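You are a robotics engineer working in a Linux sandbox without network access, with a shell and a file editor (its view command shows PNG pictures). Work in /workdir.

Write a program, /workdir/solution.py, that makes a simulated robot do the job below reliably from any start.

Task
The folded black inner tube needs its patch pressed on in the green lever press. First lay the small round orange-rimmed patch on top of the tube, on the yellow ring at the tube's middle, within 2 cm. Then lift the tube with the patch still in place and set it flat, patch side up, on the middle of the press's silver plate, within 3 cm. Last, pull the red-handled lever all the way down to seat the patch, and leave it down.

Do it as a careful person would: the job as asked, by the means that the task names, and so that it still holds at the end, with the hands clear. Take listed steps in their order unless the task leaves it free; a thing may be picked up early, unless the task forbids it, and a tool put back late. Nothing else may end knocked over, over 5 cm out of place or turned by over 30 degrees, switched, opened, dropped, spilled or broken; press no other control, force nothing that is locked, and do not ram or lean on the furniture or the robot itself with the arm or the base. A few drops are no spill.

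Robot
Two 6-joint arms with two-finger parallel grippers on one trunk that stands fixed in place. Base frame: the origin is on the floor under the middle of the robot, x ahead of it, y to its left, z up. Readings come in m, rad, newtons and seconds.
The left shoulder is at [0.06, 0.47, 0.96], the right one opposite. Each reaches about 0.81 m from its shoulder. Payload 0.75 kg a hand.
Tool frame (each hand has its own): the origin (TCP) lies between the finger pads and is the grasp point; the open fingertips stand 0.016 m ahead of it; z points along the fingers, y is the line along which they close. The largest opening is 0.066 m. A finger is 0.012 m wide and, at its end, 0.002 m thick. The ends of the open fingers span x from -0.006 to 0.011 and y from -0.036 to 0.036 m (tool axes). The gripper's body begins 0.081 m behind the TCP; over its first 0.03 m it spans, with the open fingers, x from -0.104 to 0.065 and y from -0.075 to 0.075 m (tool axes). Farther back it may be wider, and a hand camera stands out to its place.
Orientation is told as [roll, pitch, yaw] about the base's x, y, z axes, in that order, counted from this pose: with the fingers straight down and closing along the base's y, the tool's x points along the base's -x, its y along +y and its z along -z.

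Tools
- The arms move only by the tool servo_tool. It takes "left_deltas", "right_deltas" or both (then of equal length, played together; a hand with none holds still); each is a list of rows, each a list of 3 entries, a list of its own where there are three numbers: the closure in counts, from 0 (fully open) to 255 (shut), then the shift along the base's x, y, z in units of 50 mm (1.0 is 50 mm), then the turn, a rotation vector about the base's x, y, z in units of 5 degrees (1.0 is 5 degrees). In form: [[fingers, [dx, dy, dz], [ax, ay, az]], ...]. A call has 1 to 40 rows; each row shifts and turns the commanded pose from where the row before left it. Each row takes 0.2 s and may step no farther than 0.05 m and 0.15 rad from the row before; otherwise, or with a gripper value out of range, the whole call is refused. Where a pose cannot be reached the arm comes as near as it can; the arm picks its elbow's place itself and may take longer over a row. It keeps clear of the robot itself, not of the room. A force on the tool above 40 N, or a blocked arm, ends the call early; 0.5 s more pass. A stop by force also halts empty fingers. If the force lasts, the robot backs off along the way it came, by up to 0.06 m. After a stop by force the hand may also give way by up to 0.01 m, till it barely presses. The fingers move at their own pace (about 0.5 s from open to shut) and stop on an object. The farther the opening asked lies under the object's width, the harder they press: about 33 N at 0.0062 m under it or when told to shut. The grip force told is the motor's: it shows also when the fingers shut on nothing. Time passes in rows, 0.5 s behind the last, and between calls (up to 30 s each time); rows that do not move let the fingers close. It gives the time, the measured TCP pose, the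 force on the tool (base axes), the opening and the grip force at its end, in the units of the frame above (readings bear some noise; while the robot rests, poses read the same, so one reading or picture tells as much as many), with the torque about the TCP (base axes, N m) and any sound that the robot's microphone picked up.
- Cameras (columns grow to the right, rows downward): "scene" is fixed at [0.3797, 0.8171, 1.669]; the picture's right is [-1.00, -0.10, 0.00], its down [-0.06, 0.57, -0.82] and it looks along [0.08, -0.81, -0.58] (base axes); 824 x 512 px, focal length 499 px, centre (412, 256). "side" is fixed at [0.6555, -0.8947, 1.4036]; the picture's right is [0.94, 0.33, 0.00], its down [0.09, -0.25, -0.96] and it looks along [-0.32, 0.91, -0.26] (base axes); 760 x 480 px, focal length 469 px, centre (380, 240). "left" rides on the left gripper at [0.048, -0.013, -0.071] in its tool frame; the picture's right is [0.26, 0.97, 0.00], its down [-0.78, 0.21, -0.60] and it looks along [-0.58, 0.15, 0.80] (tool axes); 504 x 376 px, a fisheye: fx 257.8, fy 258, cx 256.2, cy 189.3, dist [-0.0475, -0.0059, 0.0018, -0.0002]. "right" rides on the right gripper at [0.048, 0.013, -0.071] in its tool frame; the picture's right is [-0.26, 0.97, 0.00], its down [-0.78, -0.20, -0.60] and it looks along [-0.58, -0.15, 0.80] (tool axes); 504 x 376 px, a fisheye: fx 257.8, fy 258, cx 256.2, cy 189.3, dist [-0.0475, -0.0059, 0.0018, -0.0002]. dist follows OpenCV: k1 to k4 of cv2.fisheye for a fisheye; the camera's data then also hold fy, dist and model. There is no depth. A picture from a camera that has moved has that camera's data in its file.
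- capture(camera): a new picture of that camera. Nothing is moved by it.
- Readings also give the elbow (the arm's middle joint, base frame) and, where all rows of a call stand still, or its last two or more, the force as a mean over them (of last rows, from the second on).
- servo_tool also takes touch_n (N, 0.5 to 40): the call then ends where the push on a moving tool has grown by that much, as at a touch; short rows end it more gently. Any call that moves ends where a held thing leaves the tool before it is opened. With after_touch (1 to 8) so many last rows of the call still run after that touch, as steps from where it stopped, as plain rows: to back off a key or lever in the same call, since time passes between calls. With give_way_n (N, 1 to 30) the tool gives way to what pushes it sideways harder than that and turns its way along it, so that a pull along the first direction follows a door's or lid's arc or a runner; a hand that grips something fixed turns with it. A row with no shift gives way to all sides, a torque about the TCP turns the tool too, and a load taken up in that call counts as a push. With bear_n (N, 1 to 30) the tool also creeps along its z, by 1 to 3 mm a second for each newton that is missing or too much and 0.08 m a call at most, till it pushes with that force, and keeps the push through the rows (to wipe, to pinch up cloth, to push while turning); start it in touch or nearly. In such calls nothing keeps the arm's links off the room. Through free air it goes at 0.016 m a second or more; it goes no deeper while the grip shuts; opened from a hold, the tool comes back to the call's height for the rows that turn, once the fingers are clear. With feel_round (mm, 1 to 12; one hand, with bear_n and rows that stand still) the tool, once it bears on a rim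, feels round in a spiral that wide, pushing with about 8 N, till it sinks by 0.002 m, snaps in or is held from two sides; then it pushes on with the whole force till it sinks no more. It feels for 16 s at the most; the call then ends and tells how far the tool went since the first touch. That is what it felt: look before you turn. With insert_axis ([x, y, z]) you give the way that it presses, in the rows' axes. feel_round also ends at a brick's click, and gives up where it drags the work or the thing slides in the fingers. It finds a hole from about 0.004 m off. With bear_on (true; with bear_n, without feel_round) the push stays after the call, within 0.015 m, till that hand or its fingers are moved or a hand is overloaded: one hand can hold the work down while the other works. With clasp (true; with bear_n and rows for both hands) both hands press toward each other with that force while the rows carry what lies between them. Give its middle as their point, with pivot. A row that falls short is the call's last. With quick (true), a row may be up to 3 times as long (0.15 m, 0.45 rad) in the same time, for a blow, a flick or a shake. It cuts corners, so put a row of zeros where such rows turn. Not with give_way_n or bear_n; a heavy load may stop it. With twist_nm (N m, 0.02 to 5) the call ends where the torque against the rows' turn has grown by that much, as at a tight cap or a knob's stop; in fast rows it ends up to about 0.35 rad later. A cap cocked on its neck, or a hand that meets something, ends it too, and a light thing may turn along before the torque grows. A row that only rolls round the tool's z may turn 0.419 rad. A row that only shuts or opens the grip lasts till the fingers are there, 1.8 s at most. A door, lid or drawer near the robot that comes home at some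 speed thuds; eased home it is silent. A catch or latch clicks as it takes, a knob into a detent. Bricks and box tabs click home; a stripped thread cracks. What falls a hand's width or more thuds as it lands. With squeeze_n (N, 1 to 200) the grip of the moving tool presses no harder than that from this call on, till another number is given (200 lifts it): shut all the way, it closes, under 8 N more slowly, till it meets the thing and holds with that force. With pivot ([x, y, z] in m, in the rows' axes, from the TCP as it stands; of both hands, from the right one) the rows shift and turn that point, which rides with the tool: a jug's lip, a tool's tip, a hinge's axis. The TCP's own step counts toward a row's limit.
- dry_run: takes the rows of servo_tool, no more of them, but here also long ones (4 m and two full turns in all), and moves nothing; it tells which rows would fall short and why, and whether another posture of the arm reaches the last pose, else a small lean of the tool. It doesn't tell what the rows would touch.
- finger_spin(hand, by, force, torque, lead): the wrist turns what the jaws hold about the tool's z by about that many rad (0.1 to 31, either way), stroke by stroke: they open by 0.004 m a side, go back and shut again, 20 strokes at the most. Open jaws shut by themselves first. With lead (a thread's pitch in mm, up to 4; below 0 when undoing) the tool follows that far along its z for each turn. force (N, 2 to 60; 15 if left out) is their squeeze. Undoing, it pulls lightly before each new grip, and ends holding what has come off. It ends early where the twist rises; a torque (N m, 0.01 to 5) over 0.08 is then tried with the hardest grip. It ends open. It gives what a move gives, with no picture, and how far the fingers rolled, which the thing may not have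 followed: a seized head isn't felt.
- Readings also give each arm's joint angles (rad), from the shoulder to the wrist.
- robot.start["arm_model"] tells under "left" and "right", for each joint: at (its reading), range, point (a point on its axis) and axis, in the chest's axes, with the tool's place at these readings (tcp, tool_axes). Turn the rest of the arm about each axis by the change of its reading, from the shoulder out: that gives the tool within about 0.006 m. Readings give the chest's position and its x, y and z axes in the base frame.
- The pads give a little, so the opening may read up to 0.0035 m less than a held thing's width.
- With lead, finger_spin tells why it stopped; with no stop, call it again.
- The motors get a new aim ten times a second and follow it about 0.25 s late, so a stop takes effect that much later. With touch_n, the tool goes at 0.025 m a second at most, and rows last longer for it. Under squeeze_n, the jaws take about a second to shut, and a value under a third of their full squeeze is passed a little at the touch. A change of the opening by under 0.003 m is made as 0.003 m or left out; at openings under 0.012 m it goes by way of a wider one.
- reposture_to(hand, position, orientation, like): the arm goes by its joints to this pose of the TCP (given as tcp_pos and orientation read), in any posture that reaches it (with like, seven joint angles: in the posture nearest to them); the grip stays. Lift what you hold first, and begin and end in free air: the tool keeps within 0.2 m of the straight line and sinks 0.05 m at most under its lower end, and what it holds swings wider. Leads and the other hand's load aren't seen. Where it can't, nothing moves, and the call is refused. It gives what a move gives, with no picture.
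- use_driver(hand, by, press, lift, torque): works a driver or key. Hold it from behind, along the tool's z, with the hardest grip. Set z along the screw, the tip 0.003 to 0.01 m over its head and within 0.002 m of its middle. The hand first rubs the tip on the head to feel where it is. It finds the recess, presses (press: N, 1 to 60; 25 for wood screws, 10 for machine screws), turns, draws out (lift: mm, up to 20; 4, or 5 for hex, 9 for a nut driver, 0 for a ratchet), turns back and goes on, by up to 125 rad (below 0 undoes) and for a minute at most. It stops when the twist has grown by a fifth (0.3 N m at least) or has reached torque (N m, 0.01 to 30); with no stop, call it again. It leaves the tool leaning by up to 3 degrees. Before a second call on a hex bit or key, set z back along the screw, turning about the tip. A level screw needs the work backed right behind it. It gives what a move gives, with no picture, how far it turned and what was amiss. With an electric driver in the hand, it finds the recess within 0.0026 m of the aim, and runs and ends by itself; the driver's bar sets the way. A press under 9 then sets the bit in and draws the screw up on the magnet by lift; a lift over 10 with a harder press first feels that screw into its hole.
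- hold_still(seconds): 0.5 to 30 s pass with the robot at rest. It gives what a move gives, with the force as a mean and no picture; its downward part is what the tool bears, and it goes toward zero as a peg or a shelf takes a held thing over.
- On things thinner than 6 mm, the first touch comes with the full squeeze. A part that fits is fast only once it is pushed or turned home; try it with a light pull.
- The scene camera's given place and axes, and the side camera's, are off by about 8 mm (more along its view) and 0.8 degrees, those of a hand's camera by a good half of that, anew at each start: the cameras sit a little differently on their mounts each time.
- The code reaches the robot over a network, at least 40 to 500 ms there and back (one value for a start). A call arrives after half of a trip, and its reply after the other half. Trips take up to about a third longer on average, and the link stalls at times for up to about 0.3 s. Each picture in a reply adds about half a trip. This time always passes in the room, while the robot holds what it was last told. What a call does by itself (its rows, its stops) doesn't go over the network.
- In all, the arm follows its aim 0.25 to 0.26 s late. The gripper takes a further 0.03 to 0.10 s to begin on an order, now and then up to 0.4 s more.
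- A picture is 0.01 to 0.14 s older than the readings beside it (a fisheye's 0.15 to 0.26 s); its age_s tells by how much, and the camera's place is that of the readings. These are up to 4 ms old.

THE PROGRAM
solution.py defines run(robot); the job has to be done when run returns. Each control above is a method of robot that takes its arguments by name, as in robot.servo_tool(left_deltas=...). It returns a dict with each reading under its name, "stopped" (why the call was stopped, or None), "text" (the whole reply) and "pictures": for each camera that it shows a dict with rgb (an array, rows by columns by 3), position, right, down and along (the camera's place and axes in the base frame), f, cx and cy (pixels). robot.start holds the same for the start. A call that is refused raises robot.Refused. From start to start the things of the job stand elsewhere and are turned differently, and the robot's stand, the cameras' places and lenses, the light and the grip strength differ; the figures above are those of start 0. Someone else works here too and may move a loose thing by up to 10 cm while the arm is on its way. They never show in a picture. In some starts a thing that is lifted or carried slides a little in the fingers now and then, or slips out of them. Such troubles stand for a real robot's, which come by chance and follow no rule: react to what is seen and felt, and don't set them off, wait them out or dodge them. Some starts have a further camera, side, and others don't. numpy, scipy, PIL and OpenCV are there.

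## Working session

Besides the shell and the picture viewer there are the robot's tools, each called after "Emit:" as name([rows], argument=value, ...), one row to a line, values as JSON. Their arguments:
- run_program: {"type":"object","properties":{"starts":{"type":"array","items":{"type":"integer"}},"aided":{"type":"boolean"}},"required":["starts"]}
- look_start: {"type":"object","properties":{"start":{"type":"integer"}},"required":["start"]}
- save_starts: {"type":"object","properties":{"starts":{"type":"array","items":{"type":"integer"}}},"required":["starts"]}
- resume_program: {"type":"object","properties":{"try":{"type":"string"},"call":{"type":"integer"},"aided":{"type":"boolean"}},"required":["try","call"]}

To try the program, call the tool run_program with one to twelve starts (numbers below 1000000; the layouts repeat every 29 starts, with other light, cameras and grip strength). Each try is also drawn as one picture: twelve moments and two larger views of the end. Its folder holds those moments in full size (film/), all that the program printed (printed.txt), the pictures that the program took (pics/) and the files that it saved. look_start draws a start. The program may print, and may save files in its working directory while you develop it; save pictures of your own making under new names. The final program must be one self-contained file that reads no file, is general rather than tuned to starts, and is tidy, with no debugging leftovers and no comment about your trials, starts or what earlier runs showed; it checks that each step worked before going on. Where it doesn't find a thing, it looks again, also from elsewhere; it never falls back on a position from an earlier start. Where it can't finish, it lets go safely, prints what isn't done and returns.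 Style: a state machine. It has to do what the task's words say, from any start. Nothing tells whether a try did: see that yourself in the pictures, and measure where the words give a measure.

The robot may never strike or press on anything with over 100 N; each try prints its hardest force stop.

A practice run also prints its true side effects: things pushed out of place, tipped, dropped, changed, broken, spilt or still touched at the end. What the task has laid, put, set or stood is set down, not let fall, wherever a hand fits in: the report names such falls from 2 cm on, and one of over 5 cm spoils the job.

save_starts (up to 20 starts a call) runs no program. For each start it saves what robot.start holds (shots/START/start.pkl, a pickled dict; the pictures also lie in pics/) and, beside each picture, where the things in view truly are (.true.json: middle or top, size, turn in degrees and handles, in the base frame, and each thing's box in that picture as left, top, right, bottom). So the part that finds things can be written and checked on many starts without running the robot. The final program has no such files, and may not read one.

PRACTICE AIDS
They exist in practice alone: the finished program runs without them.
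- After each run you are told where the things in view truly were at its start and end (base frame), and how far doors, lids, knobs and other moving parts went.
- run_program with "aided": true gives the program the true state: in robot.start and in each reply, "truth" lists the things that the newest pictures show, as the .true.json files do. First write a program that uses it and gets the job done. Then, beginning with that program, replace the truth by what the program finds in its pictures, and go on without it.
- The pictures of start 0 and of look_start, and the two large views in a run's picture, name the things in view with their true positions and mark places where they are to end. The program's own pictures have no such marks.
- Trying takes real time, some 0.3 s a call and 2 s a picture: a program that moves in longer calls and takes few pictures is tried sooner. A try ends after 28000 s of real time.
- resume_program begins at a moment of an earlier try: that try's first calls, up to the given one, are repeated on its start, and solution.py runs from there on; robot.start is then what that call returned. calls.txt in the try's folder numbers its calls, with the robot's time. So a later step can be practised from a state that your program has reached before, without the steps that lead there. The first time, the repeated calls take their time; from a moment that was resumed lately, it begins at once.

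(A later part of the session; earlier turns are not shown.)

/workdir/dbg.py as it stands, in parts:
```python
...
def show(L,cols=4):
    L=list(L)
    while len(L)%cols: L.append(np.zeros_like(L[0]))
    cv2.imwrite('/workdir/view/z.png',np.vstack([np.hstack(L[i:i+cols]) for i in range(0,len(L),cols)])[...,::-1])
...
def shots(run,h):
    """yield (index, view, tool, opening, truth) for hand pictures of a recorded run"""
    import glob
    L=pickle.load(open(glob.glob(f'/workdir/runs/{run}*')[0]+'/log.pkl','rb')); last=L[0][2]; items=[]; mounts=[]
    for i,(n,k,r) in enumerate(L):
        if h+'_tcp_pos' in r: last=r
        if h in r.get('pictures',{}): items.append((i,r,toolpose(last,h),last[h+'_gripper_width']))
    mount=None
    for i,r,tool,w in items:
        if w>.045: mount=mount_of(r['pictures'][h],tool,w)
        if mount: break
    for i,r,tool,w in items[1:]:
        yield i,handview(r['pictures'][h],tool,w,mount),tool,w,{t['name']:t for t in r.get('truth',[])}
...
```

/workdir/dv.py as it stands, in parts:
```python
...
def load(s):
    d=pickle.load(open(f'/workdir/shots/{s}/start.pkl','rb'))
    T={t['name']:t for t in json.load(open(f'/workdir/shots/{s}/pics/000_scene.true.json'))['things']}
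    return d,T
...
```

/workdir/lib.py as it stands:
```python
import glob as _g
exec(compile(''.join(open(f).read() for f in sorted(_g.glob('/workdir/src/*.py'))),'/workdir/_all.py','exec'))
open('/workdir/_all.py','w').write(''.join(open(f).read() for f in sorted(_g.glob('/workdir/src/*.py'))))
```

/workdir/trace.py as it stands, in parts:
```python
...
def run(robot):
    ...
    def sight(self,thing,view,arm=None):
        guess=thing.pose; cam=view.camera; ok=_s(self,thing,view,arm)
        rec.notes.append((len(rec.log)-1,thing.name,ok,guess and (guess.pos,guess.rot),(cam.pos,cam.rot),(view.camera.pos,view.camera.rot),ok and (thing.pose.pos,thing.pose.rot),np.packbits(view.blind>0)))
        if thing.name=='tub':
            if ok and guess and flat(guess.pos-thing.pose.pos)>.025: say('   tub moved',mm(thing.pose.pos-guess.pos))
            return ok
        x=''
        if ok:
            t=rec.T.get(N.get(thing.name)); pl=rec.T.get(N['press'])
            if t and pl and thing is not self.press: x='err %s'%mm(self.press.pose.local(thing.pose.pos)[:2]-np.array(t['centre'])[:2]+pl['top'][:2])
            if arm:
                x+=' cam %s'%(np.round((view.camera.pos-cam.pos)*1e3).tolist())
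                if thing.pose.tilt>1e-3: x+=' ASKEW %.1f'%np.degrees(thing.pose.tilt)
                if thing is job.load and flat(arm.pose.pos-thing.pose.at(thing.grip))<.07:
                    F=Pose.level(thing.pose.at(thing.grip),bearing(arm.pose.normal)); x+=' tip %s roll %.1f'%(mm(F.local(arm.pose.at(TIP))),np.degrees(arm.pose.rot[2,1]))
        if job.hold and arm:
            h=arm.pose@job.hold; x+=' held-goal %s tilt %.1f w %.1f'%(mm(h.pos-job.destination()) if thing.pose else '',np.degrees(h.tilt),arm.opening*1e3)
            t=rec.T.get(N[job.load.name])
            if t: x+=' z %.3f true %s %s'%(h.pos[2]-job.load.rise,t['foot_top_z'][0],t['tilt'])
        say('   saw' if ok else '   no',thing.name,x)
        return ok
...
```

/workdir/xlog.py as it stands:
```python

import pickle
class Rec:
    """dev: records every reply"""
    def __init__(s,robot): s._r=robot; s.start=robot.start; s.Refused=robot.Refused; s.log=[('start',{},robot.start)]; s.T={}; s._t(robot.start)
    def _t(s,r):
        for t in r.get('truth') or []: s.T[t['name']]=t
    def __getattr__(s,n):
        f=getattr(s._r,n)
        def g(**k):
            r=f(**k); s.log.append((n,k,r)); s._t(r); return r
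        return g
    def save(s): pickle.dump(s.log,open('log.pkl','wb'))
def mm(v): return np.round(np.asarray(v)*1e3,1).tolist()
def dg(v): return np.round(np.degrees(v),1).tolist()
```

```bash
cd /workdir && awk '/PICK patch left/{f=1} f' runs/021_start50/trace.txt | head -62 | cut -c1-170; python3 - <<'E'
from dbg import *
L=pickle.load(open('runs/021_start50/log.pkl','rb')); ims=[]
for i in (121,140,143,145,147,149,151,160,163):
    n,k,r=L[i]
    if n!='capture': print(i,n); continue
    im=np.asarray(r['pictures']['left']['rgb'])[::-1,::-1].copy(); cv2.putText(im,str(i),(3,14),0,.5,(0,255,255),2); ims.append(im)
    print(i,[(t['name'][:6],t.get('centre'),t.get('foot_top_z'),t.get('tilt')) for t in r['truth'] if 'inner' in t['name']])
show(ims,3)
E
```

```text
 35  52.8 PICK patch left tilt 44 az -44 cost 0.13 
 38  56.2    saw patch err [17.0, 6.5] cam [0.0, 0.0, 1.0] tip [-27.1, -6.4, 40.0] roll 0.2
 40  57.8    saw patch err [17.7, 5.8] cam [-1.0, 0.0, -0.0] tip [-13.0, -1.8, 22.3] roll -0.2
 42  59.3    saw patch err [17.1, 5.7] cam [-1.0, 0.0, 0.0] tip [-4.9, -1.1, 8.1] roll -0.4
 44  60.8    saw patch err [17.1, 5.6] cam [-1.0, 0.0, 0.0] tip [0.1, 1.2, 0.2] roll -0.0
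 44  60.8 LIFT 
 48  65.8    saw tube err [19.0, 8.7] cam [0.0, -0.0, -0.0] held-goal [-51.3, -166.6, 20.4] tilt 0.4 w 42.1 z 0.908 true 0.908 1
 48  65.8 CARRY patch left tilt 44 az -44 cost 0.13 
 50  68.8    saw tube err [15.5, 7.5] cam [-0.0, -0.0, 0.0] held-goal [-32.2, -111.4, 20.5] tilt 0.2 w 42.1 z 0.909 true 0.908 0
 52  71.7    saw tube err [12.1, 8.3] cam [0.0, -0.0, -1.0] held-goal [-9.1, -55.3, 18.6] tilt 0.6 w 42.1 z 0.907 true 0.906 1
 54  74.6    saw tube err [13.7, 5.5] cam [-0.0, -0.0, 0.0] held-goal [3.9, 3.9, 18.2] tilt 0.4 w 42.1 z 0.906 true 0.906 1
 54  74.6 SET_DOWN 
 56  76.3    saw tube err [13.9, 5.3] cam [0.0, -0.0, -0.0] held-goal [-1.6, 2.3, 10.9] tilt 0.4 w 42.1 z 0.899 true 0.899 1
 58  78.2    saw tube err [14.2, 6.4] cam [0.0, 0.0, 1.0] held-goal [-2.9, -4.1, 0.5] tilt 0.2 w 42.1 z 0.889 true 0.888 0
 58  78.2 WITHDRAW w 42.1
 61  82.6 INSPECT 
 63  84.7    saw press  cam [-7.0, -2.0, 0.0]
 63  84.7    saw tube err [2.6, 0.8] cam [-1.0, 0.0, 1.0]
 63  84.7    saw patch err [6.6, 2.6] cam [2.0, -0.0, -4.0]
 63  84.7 PICK patch left tilt 38 az -46 cost 0.61 
 66  89.4    saw patch err [-4.2, 5.9] cam [-1.0, -2.0, -6.0] tip [-17.3, -1.5, 31.9] roll -3.6
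 68  90.8    saw patch err [-7.7, 3.3] cam [-1.0, -2.0, 3.0] tip [-10.9, -1.9, 22.8] roll -2.0
 70  92.3    saw patch err [-2.7, -0.4] cam [0.0, 0.0, 0.0] ASKEW 11.3 tip [-10.4, -0.4, 12.3] roll 0.4
 72  94.0    saw patch err [-1.4, -1.6] cam [0.0, 0.0, 0.0] ASKEW 11.4 tip [-0.5, -0.1, 1.0] roll 0.2
 74  95.2    saw patch err [-1.0, -1.3] cam [0.0, 0.0, 0.0] ASKEW 11.0 tip [1.6, -0.3, 1.1] roll 0.2
 74  95.2 LIFT 
 75  98.0 ABANDON_GRASP 
 75  98.0 PUT_DOWN 
 75  98.0 WITHDRAW w 32.0
 79 103.0 INSPECT 
 81 105.5    saw press  cam [-1.0, -1.0, 4.0]
 81 105.5    saw tube err [3.0, 0.6] cam [-2.0, 0.0, 2.0]
 81 105.5    saw patch err [-0.6, 1.3] cam [0.0, 0.0, 0.0] ASKEW 13.5
 81 105.5 PICK patch left tilt 44 az -61 cost 0.30 
 84 110.5    saw patch err [-16.8, -3.1] cam [-3.0, -2.0, -2.0] tip [-22.6, 8.5, 48.2] roll -2.8
 86 112.4    saw patch err [-21.9, -7.2] cam [-3.0, -3.0, 3.0] tip [-14.9, -0.9, 21.9] roll -2.2
 88 113.8    saw patch err [-25.5, -10.4] cam [-3.0, -1.0, 2.0] tip [-8.0, -1.0, 9.3] roll -1.6
 90 115.3    saw patch err [-25.9, -11.6] cam [-2.0, 0.0, 2.0] tip [-3.7, -1.9, -0.7] roll -1.0
 90 115.3 LIFT 
 93 119.2    no tube  held-goal [-81.0, 18.2, 13.0] tilt 0.5 w 42.1 z 0.901 true 0.901 13
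 93 119.2 CARRY patch left tilt 44 az -61 cost 0.30 
 95 121.7    saw tube err [-27.6, -12.4] cam [0.0, 0.0, 0.0] ASKEW 10.4 held-goal [-9.2, 23.2, 28.4] tilt 0.6 w 42.1 z 0.904 true 0.906 13
 95 121.7 CARRY patch left tilt 43 az -62 cost 0.02 
 97 123.8    saw tube err [-17.6, -6.4] cam [0.0, 0.0, 0.0] ASKEW 9.1 held-goal [-14.4, 6.6, 19.0] tilt 0.5 w 42.1 z 0.897 true 0.899 10
 99 125.9    saw tube err [-5.3, -3.3] cam [0.0, -0.0, 1.0] held-goal [-19.3, -7.6, 10.2] tilt 2.3 w 42.1 z 0.898 true 0.891 7
 99 125.9 SET_DOWN 
101 128.1    saw tube err [-6.4, -2.4] cam [-0.0, 1.0, -2.0] held-goal [0.7, -1.2, 7.7] tilt 1.4 w 42.1 z 0.896 true 0.892 6
103 129.8    saw tube err [-7.6, -1.8] cam [-0.0, 0.0, -0.0] held-goal [1.8, -1.5, 1.4] tilt 1.0 w 42.1 z 0.889 true 0.887 2
103 129.8 WITHDRAW w 42.1
106 134.2 INSPECT 
108 136.3    saw press  cam [-2.0, -1.0, -2.0]
108 136.3    saw tube err [3.4, -0.3] cam [-0.0, 0.0, -1.0]
108 136.3    saw patch err [3.1, 0.9] cam [1.0, -0.0, -1.0]
108 136.3 PICK tube left tilt 50 az -10 cost 0.83 
111 140.9    saw tube err [-9.2, -6.9] cam [1.0, -0.0, 0.0] tip [-27.9, 12.2, 40.0] roll -0.4
113 142.8    saw tube err [-6.8, -6.2] cam [0.0, 0.0, -2.0] tip [-19.8, -1.6, 5.4] roll 0.3
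115 144.6    saw tube err [-6.7, -5.8] cam [0.0, -0.0, 0.0] tip [-15.7, -4.4, 18.3] roll 0.1
117 146.5    saw tube err [-6.8, -5.7] cam [0.0, 0.0, -0.0] tip [-10.3, 0.2, 14.7] roll -0.2
119 148.0    saw tube err [-7.6, -5.3] cam [-0.0, 0.0, 0.0] tip [-8.3, 0.1, 6.2] roll 0.1
121 149.7    saw tube err [-7.0, -5.7] cam [-0.0, 0.0, -0.0] tip [-3.5, -0.1, -1.1] roll 0.2
121 149.7 LIFT 
124 153.8   STOPPED stopped in row 6 (left hand): the held thing left the tool; the commanded pose is now the 
121 [('folded', [0.645, 0.1, 0.897], [0.88, 0.915], 0)]
140 [('folded', [0.645, 0.103, 0.897], [0.88, 0.915], 0)]
143 servo_tool
145 [('folded', [0.645, 0.103, 0.935], [0.917, 0.953], 0)]
147 [('folded', [0.585, 0.121, 0.935], [0.915, 0.955], 2)]
149 [('folded', [0.58, 0.197, 0.923], [0.897, 0.948], 5)]
151 [('folded', [0.584, 0.255, 0.921], [0.899, 0.943], 4)]
160 [('folded', [0.603, 0.261, 0.917], [0.9, 0.935], 0)]
163 [('folded', [0.603, 0.261, 0.917], [0.9, 0.935], 0)]
```

View /workdir/view/z.png

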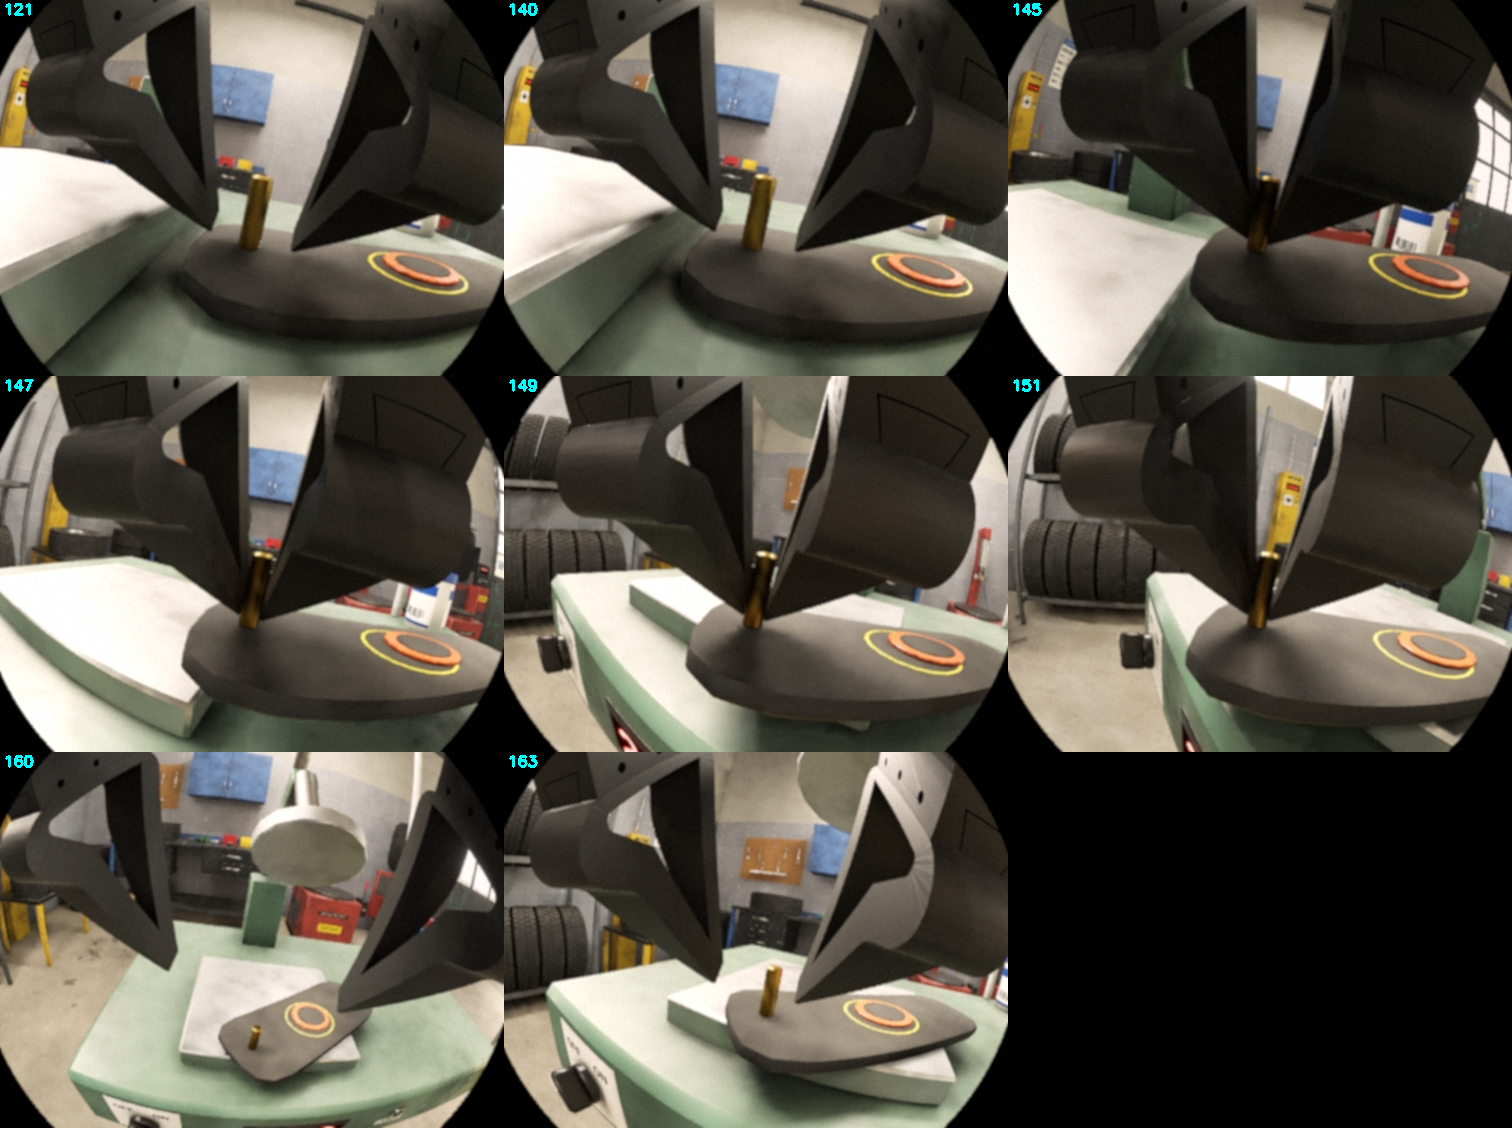

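```bash
cd /workdir && ls && wc -l src/*.py && cat mk.sh
```

```text
_all.py
a1.py
a2.py
a3.py
calib.py
d1.py
d2.py
d3.py
d4.py
d5.py
d6.py
d7.py
dbg.py
dv.py
e1.py
e2.py
e3.py
e4.py
e5.py
e6.py
explib.py
fault.py
g1.py
h1.py
handle.pkl
j.pkl
j1.py
lib.py
lk.py
lk2.py
lk3.py
marker_dev.py
mk.sh
mont.py
nv.py
pics
rep.py
replay.py
ring0.pkl
ring1.pkl
runs
shape.pkl
sheet.py
shots
solution.py
src
src_v1
src_v2
src_v3
src_v4
start0
summ.py
t_c2.py
t_close.py
t_dist.py
t_gw.py
t_h3.py
t_handle.py
t_handle2.py
t_held.py
t_ih2.py
t_inhand.py
t_joint.py
t_joint2.py
t_kf.py
t_lev2.py
t_lev3.py
t_lever.py
t_p3.py
t_plan.py
t_plan2.py
t_plan3.py
t_plate.py
t_po.py
t_pred.py
t_ring.py
t_scene.py
t_shape.py
t_shape2.py
t_shape3.py
t_slip.py
t_tub.py
t_wr.py
trace.py
view
xlog.py
  128 src/10_head.py
  275 src/20_view.py
  222 src/30_things.py
  185 src/40_arm.py
   64 src/45_clear.py
  130 src/50_world.py
  186 src/60_plan.py
  409 src/70_job.py
 1599 total
cd /workdir; (cat src/*.py xlog.py fault.py trace.py; echo "FAULTS='$1'.split()") > solution.py; python3 -c "import ast;ast.parse(open('solution.py').read())"
```

```bash
cd /workdir && cat src/10_head.py src/20_view.py
```

```text
"""Lay a patch on an inner tube, set the tube in the lever press and pull the lever down.

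The fixed cameras tell roughly where things are. Every grasp and every placing is then steered by the
hand's own camera, which is first calibrated against the fingertips that it sees.
"""
from collections import Counter
from contextlib import suppress
from dataclasses import dataclass, replace
from functools import cached_property
from itertools import product
from typing import Callable

import cv2
import numpy as np
from scipy.spatial.distance import cdist
from scipy.spatial.transform import Rotation

# ---------------------------------------------------------------- sizes of the things (m, rad)

BENCH_Z = 0.88
BENCH_X, BENCH_Y = (-0.14, 0.26), (-0.42, 0.18)      # in the press's frame: origin on the plate's middle
PLATE_HALF, PLATE_RISE = 0.09, 0.02
HINGE = np.array([0.21, 0.0, 0.12])
HANDLE_UP = np.array([0.01, 0.0, 0.39])
HANDLE_RADIUS, HANDLE_HALF = 0.014, 0.05
LEVER_TRAVEL = np.radians(40)

PATCH_RADIUS, PATCH_RIM_TOP = 0.0217, 0.0015
PATCH_CORE, PATCH_TOP = 0.0156, 0.002

TUBE_HALF, TUBE_CORNER, TUBE_THICK = np.array([0.0997, 0.042]), 0.027, 0.008
RING_RADIUS, RING_TOP = 0.0268, 0.0004
VALVE = np.array([0.0803, 0.0, 0.0])                 # in the tube's frame: origin on the ring's middle
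VALVE_RADIUS, VALVE_HEIGHT = 0.0035, 0.0263

TUB_RADIUS, TUB_HEIGHT = 0.036, 0.09

TIP = np.array([0.0097, 0.0, 0.016])                 # tool frame: between the fingertips' lower corners
FULL_OPENING = 0.066

UP = np.array([0.0, 0.0, 1.0])


# ---------------------------------------------------------------- geometry

def unit(v):
    return v / np.maximum(np.linalg.norm(v, axis=-1, keepdims=True), 1e-12)


def turn(rotvec):
    return Rotation.from_rotvec(rotvec).as_matrix()


def rotvec(rot):
    return Rotation.from_matrix(rot).as_rotvec()


def heading(angle):
    return np.array([np.cos(angle), np.sin(angle), 0.0])


def bearing(v):
    return np.arctan2(v[1], v[0])


def wrap(angle):
    return (angle + np.pi) % (2 * np.pi) - np.pi


def flat(v):
    """Length of a vector's level part."""
    return float(np.hypot(v[0], v[1]))


@dataclass
class Pose:
    pos: np.ndarray
    rot: np.ndarray

    @staticmethod
    def level(pos, yaw=0.0):
        return Pose(np.array(pos, float), turn(yaw * UP))

    @property
    def yaw(self):
        return bearing(self.rot[:, 0])

    @property
    def normal(self):
        return self.rot[:, 2]

    @property
    def tilt(self):
        return float(np.arccos(np.clip(self.rot[2, 2], -1, 1)))

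    def at(self, local):
        return self.pos + np.asarray(local, float) @ self.rot.T

    def local(self, points):
        return (np.asarray(points, float) - self.pos) @ self.rot

    def moved(self, step):
        """Shifted by step[:3] and turned about its own origin by step[3:], both in the base's axes."""
        return Pose(self.pos + step[:3], turn(step[3:]) @ self.rot)

    def plus(self, shift):
        return Pose(self.pos + shift, self.rot)

    def step_to(self, other):
        return np.r_[other.pos - self.pos, rotvec(other.rot @ self.rot.T)]

    def toward(self, other, share):
        return self.moved(share * self.step_to(other))

    def swung(self, pivot, spin):
        """Turned by a rotation matrix about a point."""
        return Pose(pivot + spin @ (self.pos - pivot), spin @ self.rot)

    def shifted(self, local, yaw=0.0):
        return Pose(self.at(local), self.rot @ turn(yaw * UP))

    def __matmul__(self, other):
        return Pose(self.at(other.pos), self.rot @ other.rot)

    def inverse(self):
        return Pose(-self.pos @ self.rot, self.rot.T)


# ---------------------------------------------------------------- pictures and pose fitting

EDGE_BIAS = 4.0      # px that a fit counts for each point's error, since the points of an edge err together


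class View:
    """A picture with its camera. `mount` corrects the camera's place; `blind` marks useless pixels."""

    def __init__(self, picture, mount=None):
        self.picture = picture
        self.rgb = np.asarray(picture["rgb"], np.float32)
        axes = np.array([picture["right"], picture["down"], picture["along"]], float).T
        self.camera = Pose(np.array(picture["position"], float), Rotation.from_matrix(axes).as_matrix())
        if mount is not None:
            self.camera = self.camera @ mount
        self.fisheye = picture.get("model") == "fisheye"
        self.blind = np.zeros(self.rgb.shape[:2], np.float32)
        if self.fisheye:
            rows, cols = np.indices(self.blind.shape)
            self.blind[np.hypot(cols - picture["cx"], rows - picture["cy"]) > picture["f"]] = 1

    def project(self, points):
        p, q = self.picture, self.camera.local(points)
        if self.fisheye:
            r = np.maximum(np.hypot(q[..., 0], q[..., 1]), 1e-9)
            angle = np.minimum(np.arctan2(r, q[..., 2]), 1.7)
            k = p["dist"]
            scale = angle * np.polyval([k[3], k[2], k[1], k[0], 1.0], angle ** 2) / r
        else:
            scale = 1 / np.maximum(q[..., 2], 1e-3)
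        return np.stack([p["cx"] + p["f"] * scale * q[..., 0], p["cy"] + p.get("fy", p["f"]) * scale * q[..., 1]], -1)

    def pixels_per_metre(self, point):
        return self.picture["f"] / np.linalg.norm(point - self.camera.pos)

    def onto(self, point, height):
        """Where the line of sight to a point meets a level plane."""
        sight = point - self.camera.pos
        return self.camera.pos + sight * (height - self.camera.pos[2]) / sight[2]

    def facing(self, point):
        """The plane through a point that faces the camera; its x is level."""
        sight = unit(point - self.camera.pos)
        across = unit(np.cross(sight, UP))
        return Pose(point, np.c_[across, np.cross(sight, across), sight])

    def hide(self, points, margin):
        """Mark what lies behind the hull of these points, with a margin in pixels."""
        hull = cv2.convexHull(np.clip(self.project(points), -2000, 2000).astype(np.int32))
        cv2.fillConvexPoly(self.blind, hull, 1.0)
        cv2.polylines(self.blind, [hull], True, 1.0, 2 * margin)

    @staticmethod
    def sample(image, uv, outside=0.0):
        grid = np.clip(uv, -3000, 3000).astype(np.float32).reshape(len(uv), -1, 2)
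        values = cv2.remap(image, grid[..., 0], grid[..., 1], cv2.INTER_LINEAR, borderValue=outside)
        return values.reshape(uv.shape[:-1])

    def sees(self, uv):
        return self.sample(self.blind, uv, 1.0) < 0.1

    @cached_property
    def shades(self):
        """Pictures in which one colour each stands out, scaled so that a clear edge is worth about 1."""
        r, g, b = cv2.GaussianBlur(self.rgb, (0, 0), 0.6).transpose(2, 0, 1)
        total = r + g + b + 45
        light, green, yellow = np.sqrt(total / 3) / 3, 25 * (2 * g - r - b) / total, (g - b - np.abs(r - g)) / 45
        return {
            "light": light,
            "green": green,
            "ground": light + 0.2 * green,
            "orange": (r - g) / 55,
            "yellow": yellow,
            "pale yellow": yellow + (g - np.abs(r - g)) / 200,       # also where glare bleaches it
            "brass": 5 * (r - b) / total,
            "red": 4 * (r - np.maximum(g, b)) / total,
            "blue": 8 * (b - np.maximum(r, g)) / total,
        }

    def plan(self, shade, plane, reach, cell):
        """One shade as seen from above a plane: the cells' places in that plane, values and validity."""
        steps = np.arange(-reach, reach + cell / 2, cell)
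        x, y = np.meshgrid(steps, steps, indexing="ij")
        places = np.stack([x, y, np.zeros_like(x)], -1)
        uv = self.project(plane.at(places))
        return places, self.sample(self.shades[shade], uv), self.sees(uv).astype(np.float32)


@dataclass
class Edge:
    """Points of an outline in a thing's frame. `kind` tells how the shade behaves across it:
    "high" or "low" inside, "any" for a step either way, or "line" for a thin bright line."""
    name: str
    points: np.ndarray
    along: np.ndarray
    outward: np.ndarray
    shade: str
    kind: str
    weight: float = 1.0


def circle(name, radius, z, shade, kind, count=48, weight=1.0):
    angles = np.linspace(0, 2 * np.pi, count, endpoint=False)
    outward = np.stack([np.cos(angles), np.sin(angles), np.zeros(count)], -1)
    return Edge(name, radius * outward + z * UP, np.cross(UP, outward), outward, shade, kind, weight)


def segment(name, a, b, outward, shade, kind, count, weight=1.0):
    a, b = np.asarray(a, float), np.asarray(b, float)
    points = a + ((np.arange(count) + 0.5) / count)[:, None] * (b - a)
    return Edge(name, points, np.tile(unit(b - a), (count, 1)), np.tile(outward, (count, 1)), shade, kind, weight)


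def polygon(name, corners, shade, kind, spacing, weight=1.0):
    """The sides of a level polygon whose corners run anticlockwise."""
    corners = np.c_[corners, np.zeros(len(corners))]
    sides = [segment(name, a, b, np.cross(unit(b - a), UP), shade, kind, max(1, round(flat(b - a) / spacing)))
             for a, b in zip(corners, np.roll(corners, -1, 0))]
    return Edge(name, *(np.vstack([getattr(s, part) for s in sides]) for part in ("points", "along", "outward")),
                shade, kind, weight)


def with_wall(edge, eye, depth):
    """The silhouette of a slab: its lower edge wherever the side wall faces the eye."""
    facing = np.sum((eye - edge.points) * edge.outward, -1) > 0
    return replace(edge, points=edge.points - depth * facing[:, None] * UP)


def cylinder(name, foot, height, radius, eye, shade, count):
    """The silhouette of a cylinder that stands on `foot` along z."""
    toward = unit((eye - foot) * [1, 1, 0])
    side = np.cross(UP, toward)
    edges = [segment(name, foot + s * radius * side + 0.1 * height * UP, foot + s * radius * side + 0.9 * height * UP,
                     s * side, shade, "high", count) for s in (-1, 1)]
    angles = np.linspace(-0.6, 0.6, count // 2)[:, None]
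    for z, way in ((0.0, -UP), (height, UP)):
        face_shows = (eye - foot - z * UP) @ way > 0
        radial = (np.cos(angles) * toward + np.sin(angles) * side) * (-1 if face_shows else 1)
        edges.append(Edge(name, foot + z * UP + radius * radial, np.cross(UP, radial), np.tile(way, (len(radial), 1)),
                          shade, "high"))
    return edges


def trace(view, pose, edge, reach):
    """Seek an edge across its expected place: pixels, normals, offsets, and which were visible and found."""
    uv = view.project(pose.at(edge.points))
    along = unit(view.project(pose.at(edge.points + 1e-4 * edge.along)) - uv)
    normal = np.stack([-along[:, 1], along[:, 0]], -1)
    normal *= np.sign(np.sum(normal * (view.project(pose.at(edge.points + 1e-4 * edge.outward)) - uv), -1))[:, None]
    gap = 4
    if edge.kind == "line":
        gap = int(np.clip(0.006 * view.pixels_per_metre(pose.pos), 4, 14))
    steps = 0.5 * np.arange(-int(2 * reach) - gap, int(2 * reach) + gap + 1)
    probe = uv[:, None] + steps[:, None] * normal[:, None]
    profile = np.mean([view.sample(view.shades[edge.shade], probe + s * along[:, None]) for s in (-1, 0, 1)], 0)
    profile = cv2.GaussianBlur(profile, (0, 0), gap / 4, sigmaY=0.01)
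    before, here, after = profile[:, :-2 * gap], profile[:, gap:-gap], profile[:, 2 * gap:]
    response = {"high": before - after, "low": after - before, "any": np.abs(after - before),
                "line": here - (before + after) / 2}[edge.kind]
    clear = view.sees(probe)
    clear = clear[:, :-2 * gap] & clear[:, 2 * gap:]
    steps = steps[gap:-gap]
    liking = response * clear * (1 - 0.4 * (steps / reach) ** 2)
    rows, best = np.arange(len(uv)), np.clip(liking.argmax(1), 1, len(steps) - 2)
    left, peak, right = (response[rows, best + i] for i in (-1, 0, 1))
    offset = steps[best] + 0.5 * np.clip(0.5 * (right - left) / np.maximum(2 * peak - left - right, 1e-6), -1, 1)
    visible = clear[:, len(steps) // 2]
    return uv, normal, offset, visible, visible & clear[rows, best] & (peak > 0.18)


@dataclass
class Fit:
    pose: Pose
    doubt: np.ndarray       # covariance of a step from that pose
    shown: dict = None      # share of each named outline that is in view
    found: dict = None      # share of each named outline that lies on an edge in the picture

    def share(self, name):
        """How much of the part in view agrees with the picture."""
        return self.found[name] / max(self.shown[name], 0.15)


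def fit_pose(view, start, model, slack, reaches, likely=None):
    """Move a model's outlines from `start` onto the picture's edges.
    `slack` is how far each of the six values may be off the `likely` pose, which is the start if left out."""
    pose, likely = start, likely or start
    prior = np.diag(1 / np.square(slack))
    for reach in reaches:
        edges = model(pose.local(view.camera.pos))
        traces = [trace(view, pose, edge, reach) for edge in edges]
        uv, normal, offset, _, found = (np.concatenate(part) for part in zip(*traces))
        points = np.vstack([edge.points for edge in edges])
        weights = found * np.concatenate([np.full(len(edge.points), edge.weight) for edge in edges])
        target = np.sum(uv * normal, -1) + offset

        def miss(trial):
            return target - np.sum(view.project(trial.at(points)) * normal, -1)

        for scale in (reach, reach / 2, reach / 4, reach / 4):
            error = miss(pose)
            slope = np.stack([(error - miss(pose.moved(1e-5 * axis))) / 1e-5 for axis in np.eye(6)], -1)
            trust = weights / (1 + (error / scale) ** 2) ** 2 / max(1.0, reach / 3) ** 2
            doubt = np.linalg.inv(slope.T @ (trust[:, None] * slope) + prior)
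            pose = pose.moved(doubt @ (slope.T @ (trust * error) + prior @ pose.step_to(likely)))
    close = max(1.6, 0.001 * view.pixels_per_metre(pose.pos))
    shown, agreed = {}, {}
    for edge in model(pose.local(view.camera.pos)):
        _, _, offset, visible, found = trace(view, pose, edge, 2 * close + 1)
        shown.setdefault(edge.name, []).extend(visible)
        agreed.setdefault(edge.name, []).extend(found & (np.abs(offset) < close))
    shown, agreed = ({name: np.mean(flags) for name, flags in part.items()} for part in (shown, agreed))
    return Fit(pose, EDGE_BIAS ** 2 * doubt, shown, agreed)


def island_pose(view, guess, shade, outline, spread):
    """By a random search round `guess`, the pose with least of a shade inside an outline and most around it."""
    depths = np.array([0.004, 0.012, 0.025])[:, None, None]
    points = np.vstack([*(outline.points - depths * outline.outward), *(outline.points + depths * outline.outward)])

    def score(steps):
        uv = view.project(guess.pos + steps[:, None, :3] + points @ (turn(steps[:, 3:]) @ guess.rot).transpose(0, 2, 1))
        (inner, outer), clear = np.hsplit(view.sample(view.shades[shade], uv), 2), np.hsplit(view.sees(uv), 2)
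        contrast = np.mean(np.clip(outer - inner, -0.8, 0.8) * clear[0] * clear[1], 1)
        return contrast - 0.002 * np.sum((steps / spread) ** 2, 1)

    random = np.random.default_rng(0)
    steps = random.normal(size=(2000, 6)) * spread
    for _ in range(8):
        best = steps[np.argsort(-score(steps))[:24]]
        a, b, c = best[random.integers(len(best), size=(3, 300))]
        steps = np.vstack([best, a + 0.5 * (b - c) + 0.04 * random.normal(size=a.shape) * spread])
    return guess.moved(best[0])


def band_mean(values, valid, cell, inner, outer):
    """Round each cell of a plan, the mean over a ring-shaped band, and the share of it that is valid."""
    n = int(np.ceil(outer / cell))
    distance = cell * np.hypot(*np.meshgrid(np.arange(-n, n + 1), np.arange(-n, n + 1)))
    kernel = ((distance >= inner) & (distance <= outer)).astype(np.float32)
    kernel /= kernel.sum()
    share = cv2.filter2D(valid, -1, kernel, borderType=cv2.BORDER_CONSTANT)
    return cv2.filter2D(values * valid, -1, kernel, borderType=cv2.BORDER_CONSTANT) / np.maximum(share, 0.35), share


def peaks(places, score, reach, window, least):
    """The places of a plan's local maxima within `reach`, best first."""
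    tops = (score >= cv2.dilate(score, np.ones((window, window)))) & (score > least)
    tops &= np.abs(places).max(-1) <= reach
    return places[tops][np.argsort(-score[tops])]


def ring_places(view, shade, plane, reach, inner, outer, count):
    """The places in a plane that look most like a ring of this shade and about this size."""
    cell = 0.002
    places, values, valid = view.plan(shade, plane, reach + 1.6 * outer, cell)
    values = np.clip(values, -0.3, 1.0)
    score = np.zeros_like(values)
    for k in (0.8, 1.0, 1.25):
        ring, share = band_mean(values, valid, cell, k * inner, k * outer)
        core, _ = band_mean(values, valid, cell, 0, 0.75 * k * inner)
        around, _ = band_mean(values, valid, cell, 1.2 * k * outer, 1.5 * k * outer)
        score = np.maximum(score, (ring - np.maximum(core, around)) * (share > 0.3))
    return peaks(places, score, reach, 15, 0.04)[:count]


def blob_places(view, shade, plane, reach, count):
    """The places in a plane behind which a spot of this shade, some centimetres wide, shows."""
    cell = 0.004
    places, values, valid = view.plan(shade, plane, reach + 0.1, cell)
    values = np.clip(values, 0, 1)
    core, share = band_mean(values, valid, cell, 0, 0.03)
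    around, _ = band_mean(values, valid, cell, 0.08, 0.1)
    return peaks(places, (core - 2 * around) * (share > 0.5), reach, 25, 0.15)[:count]
```

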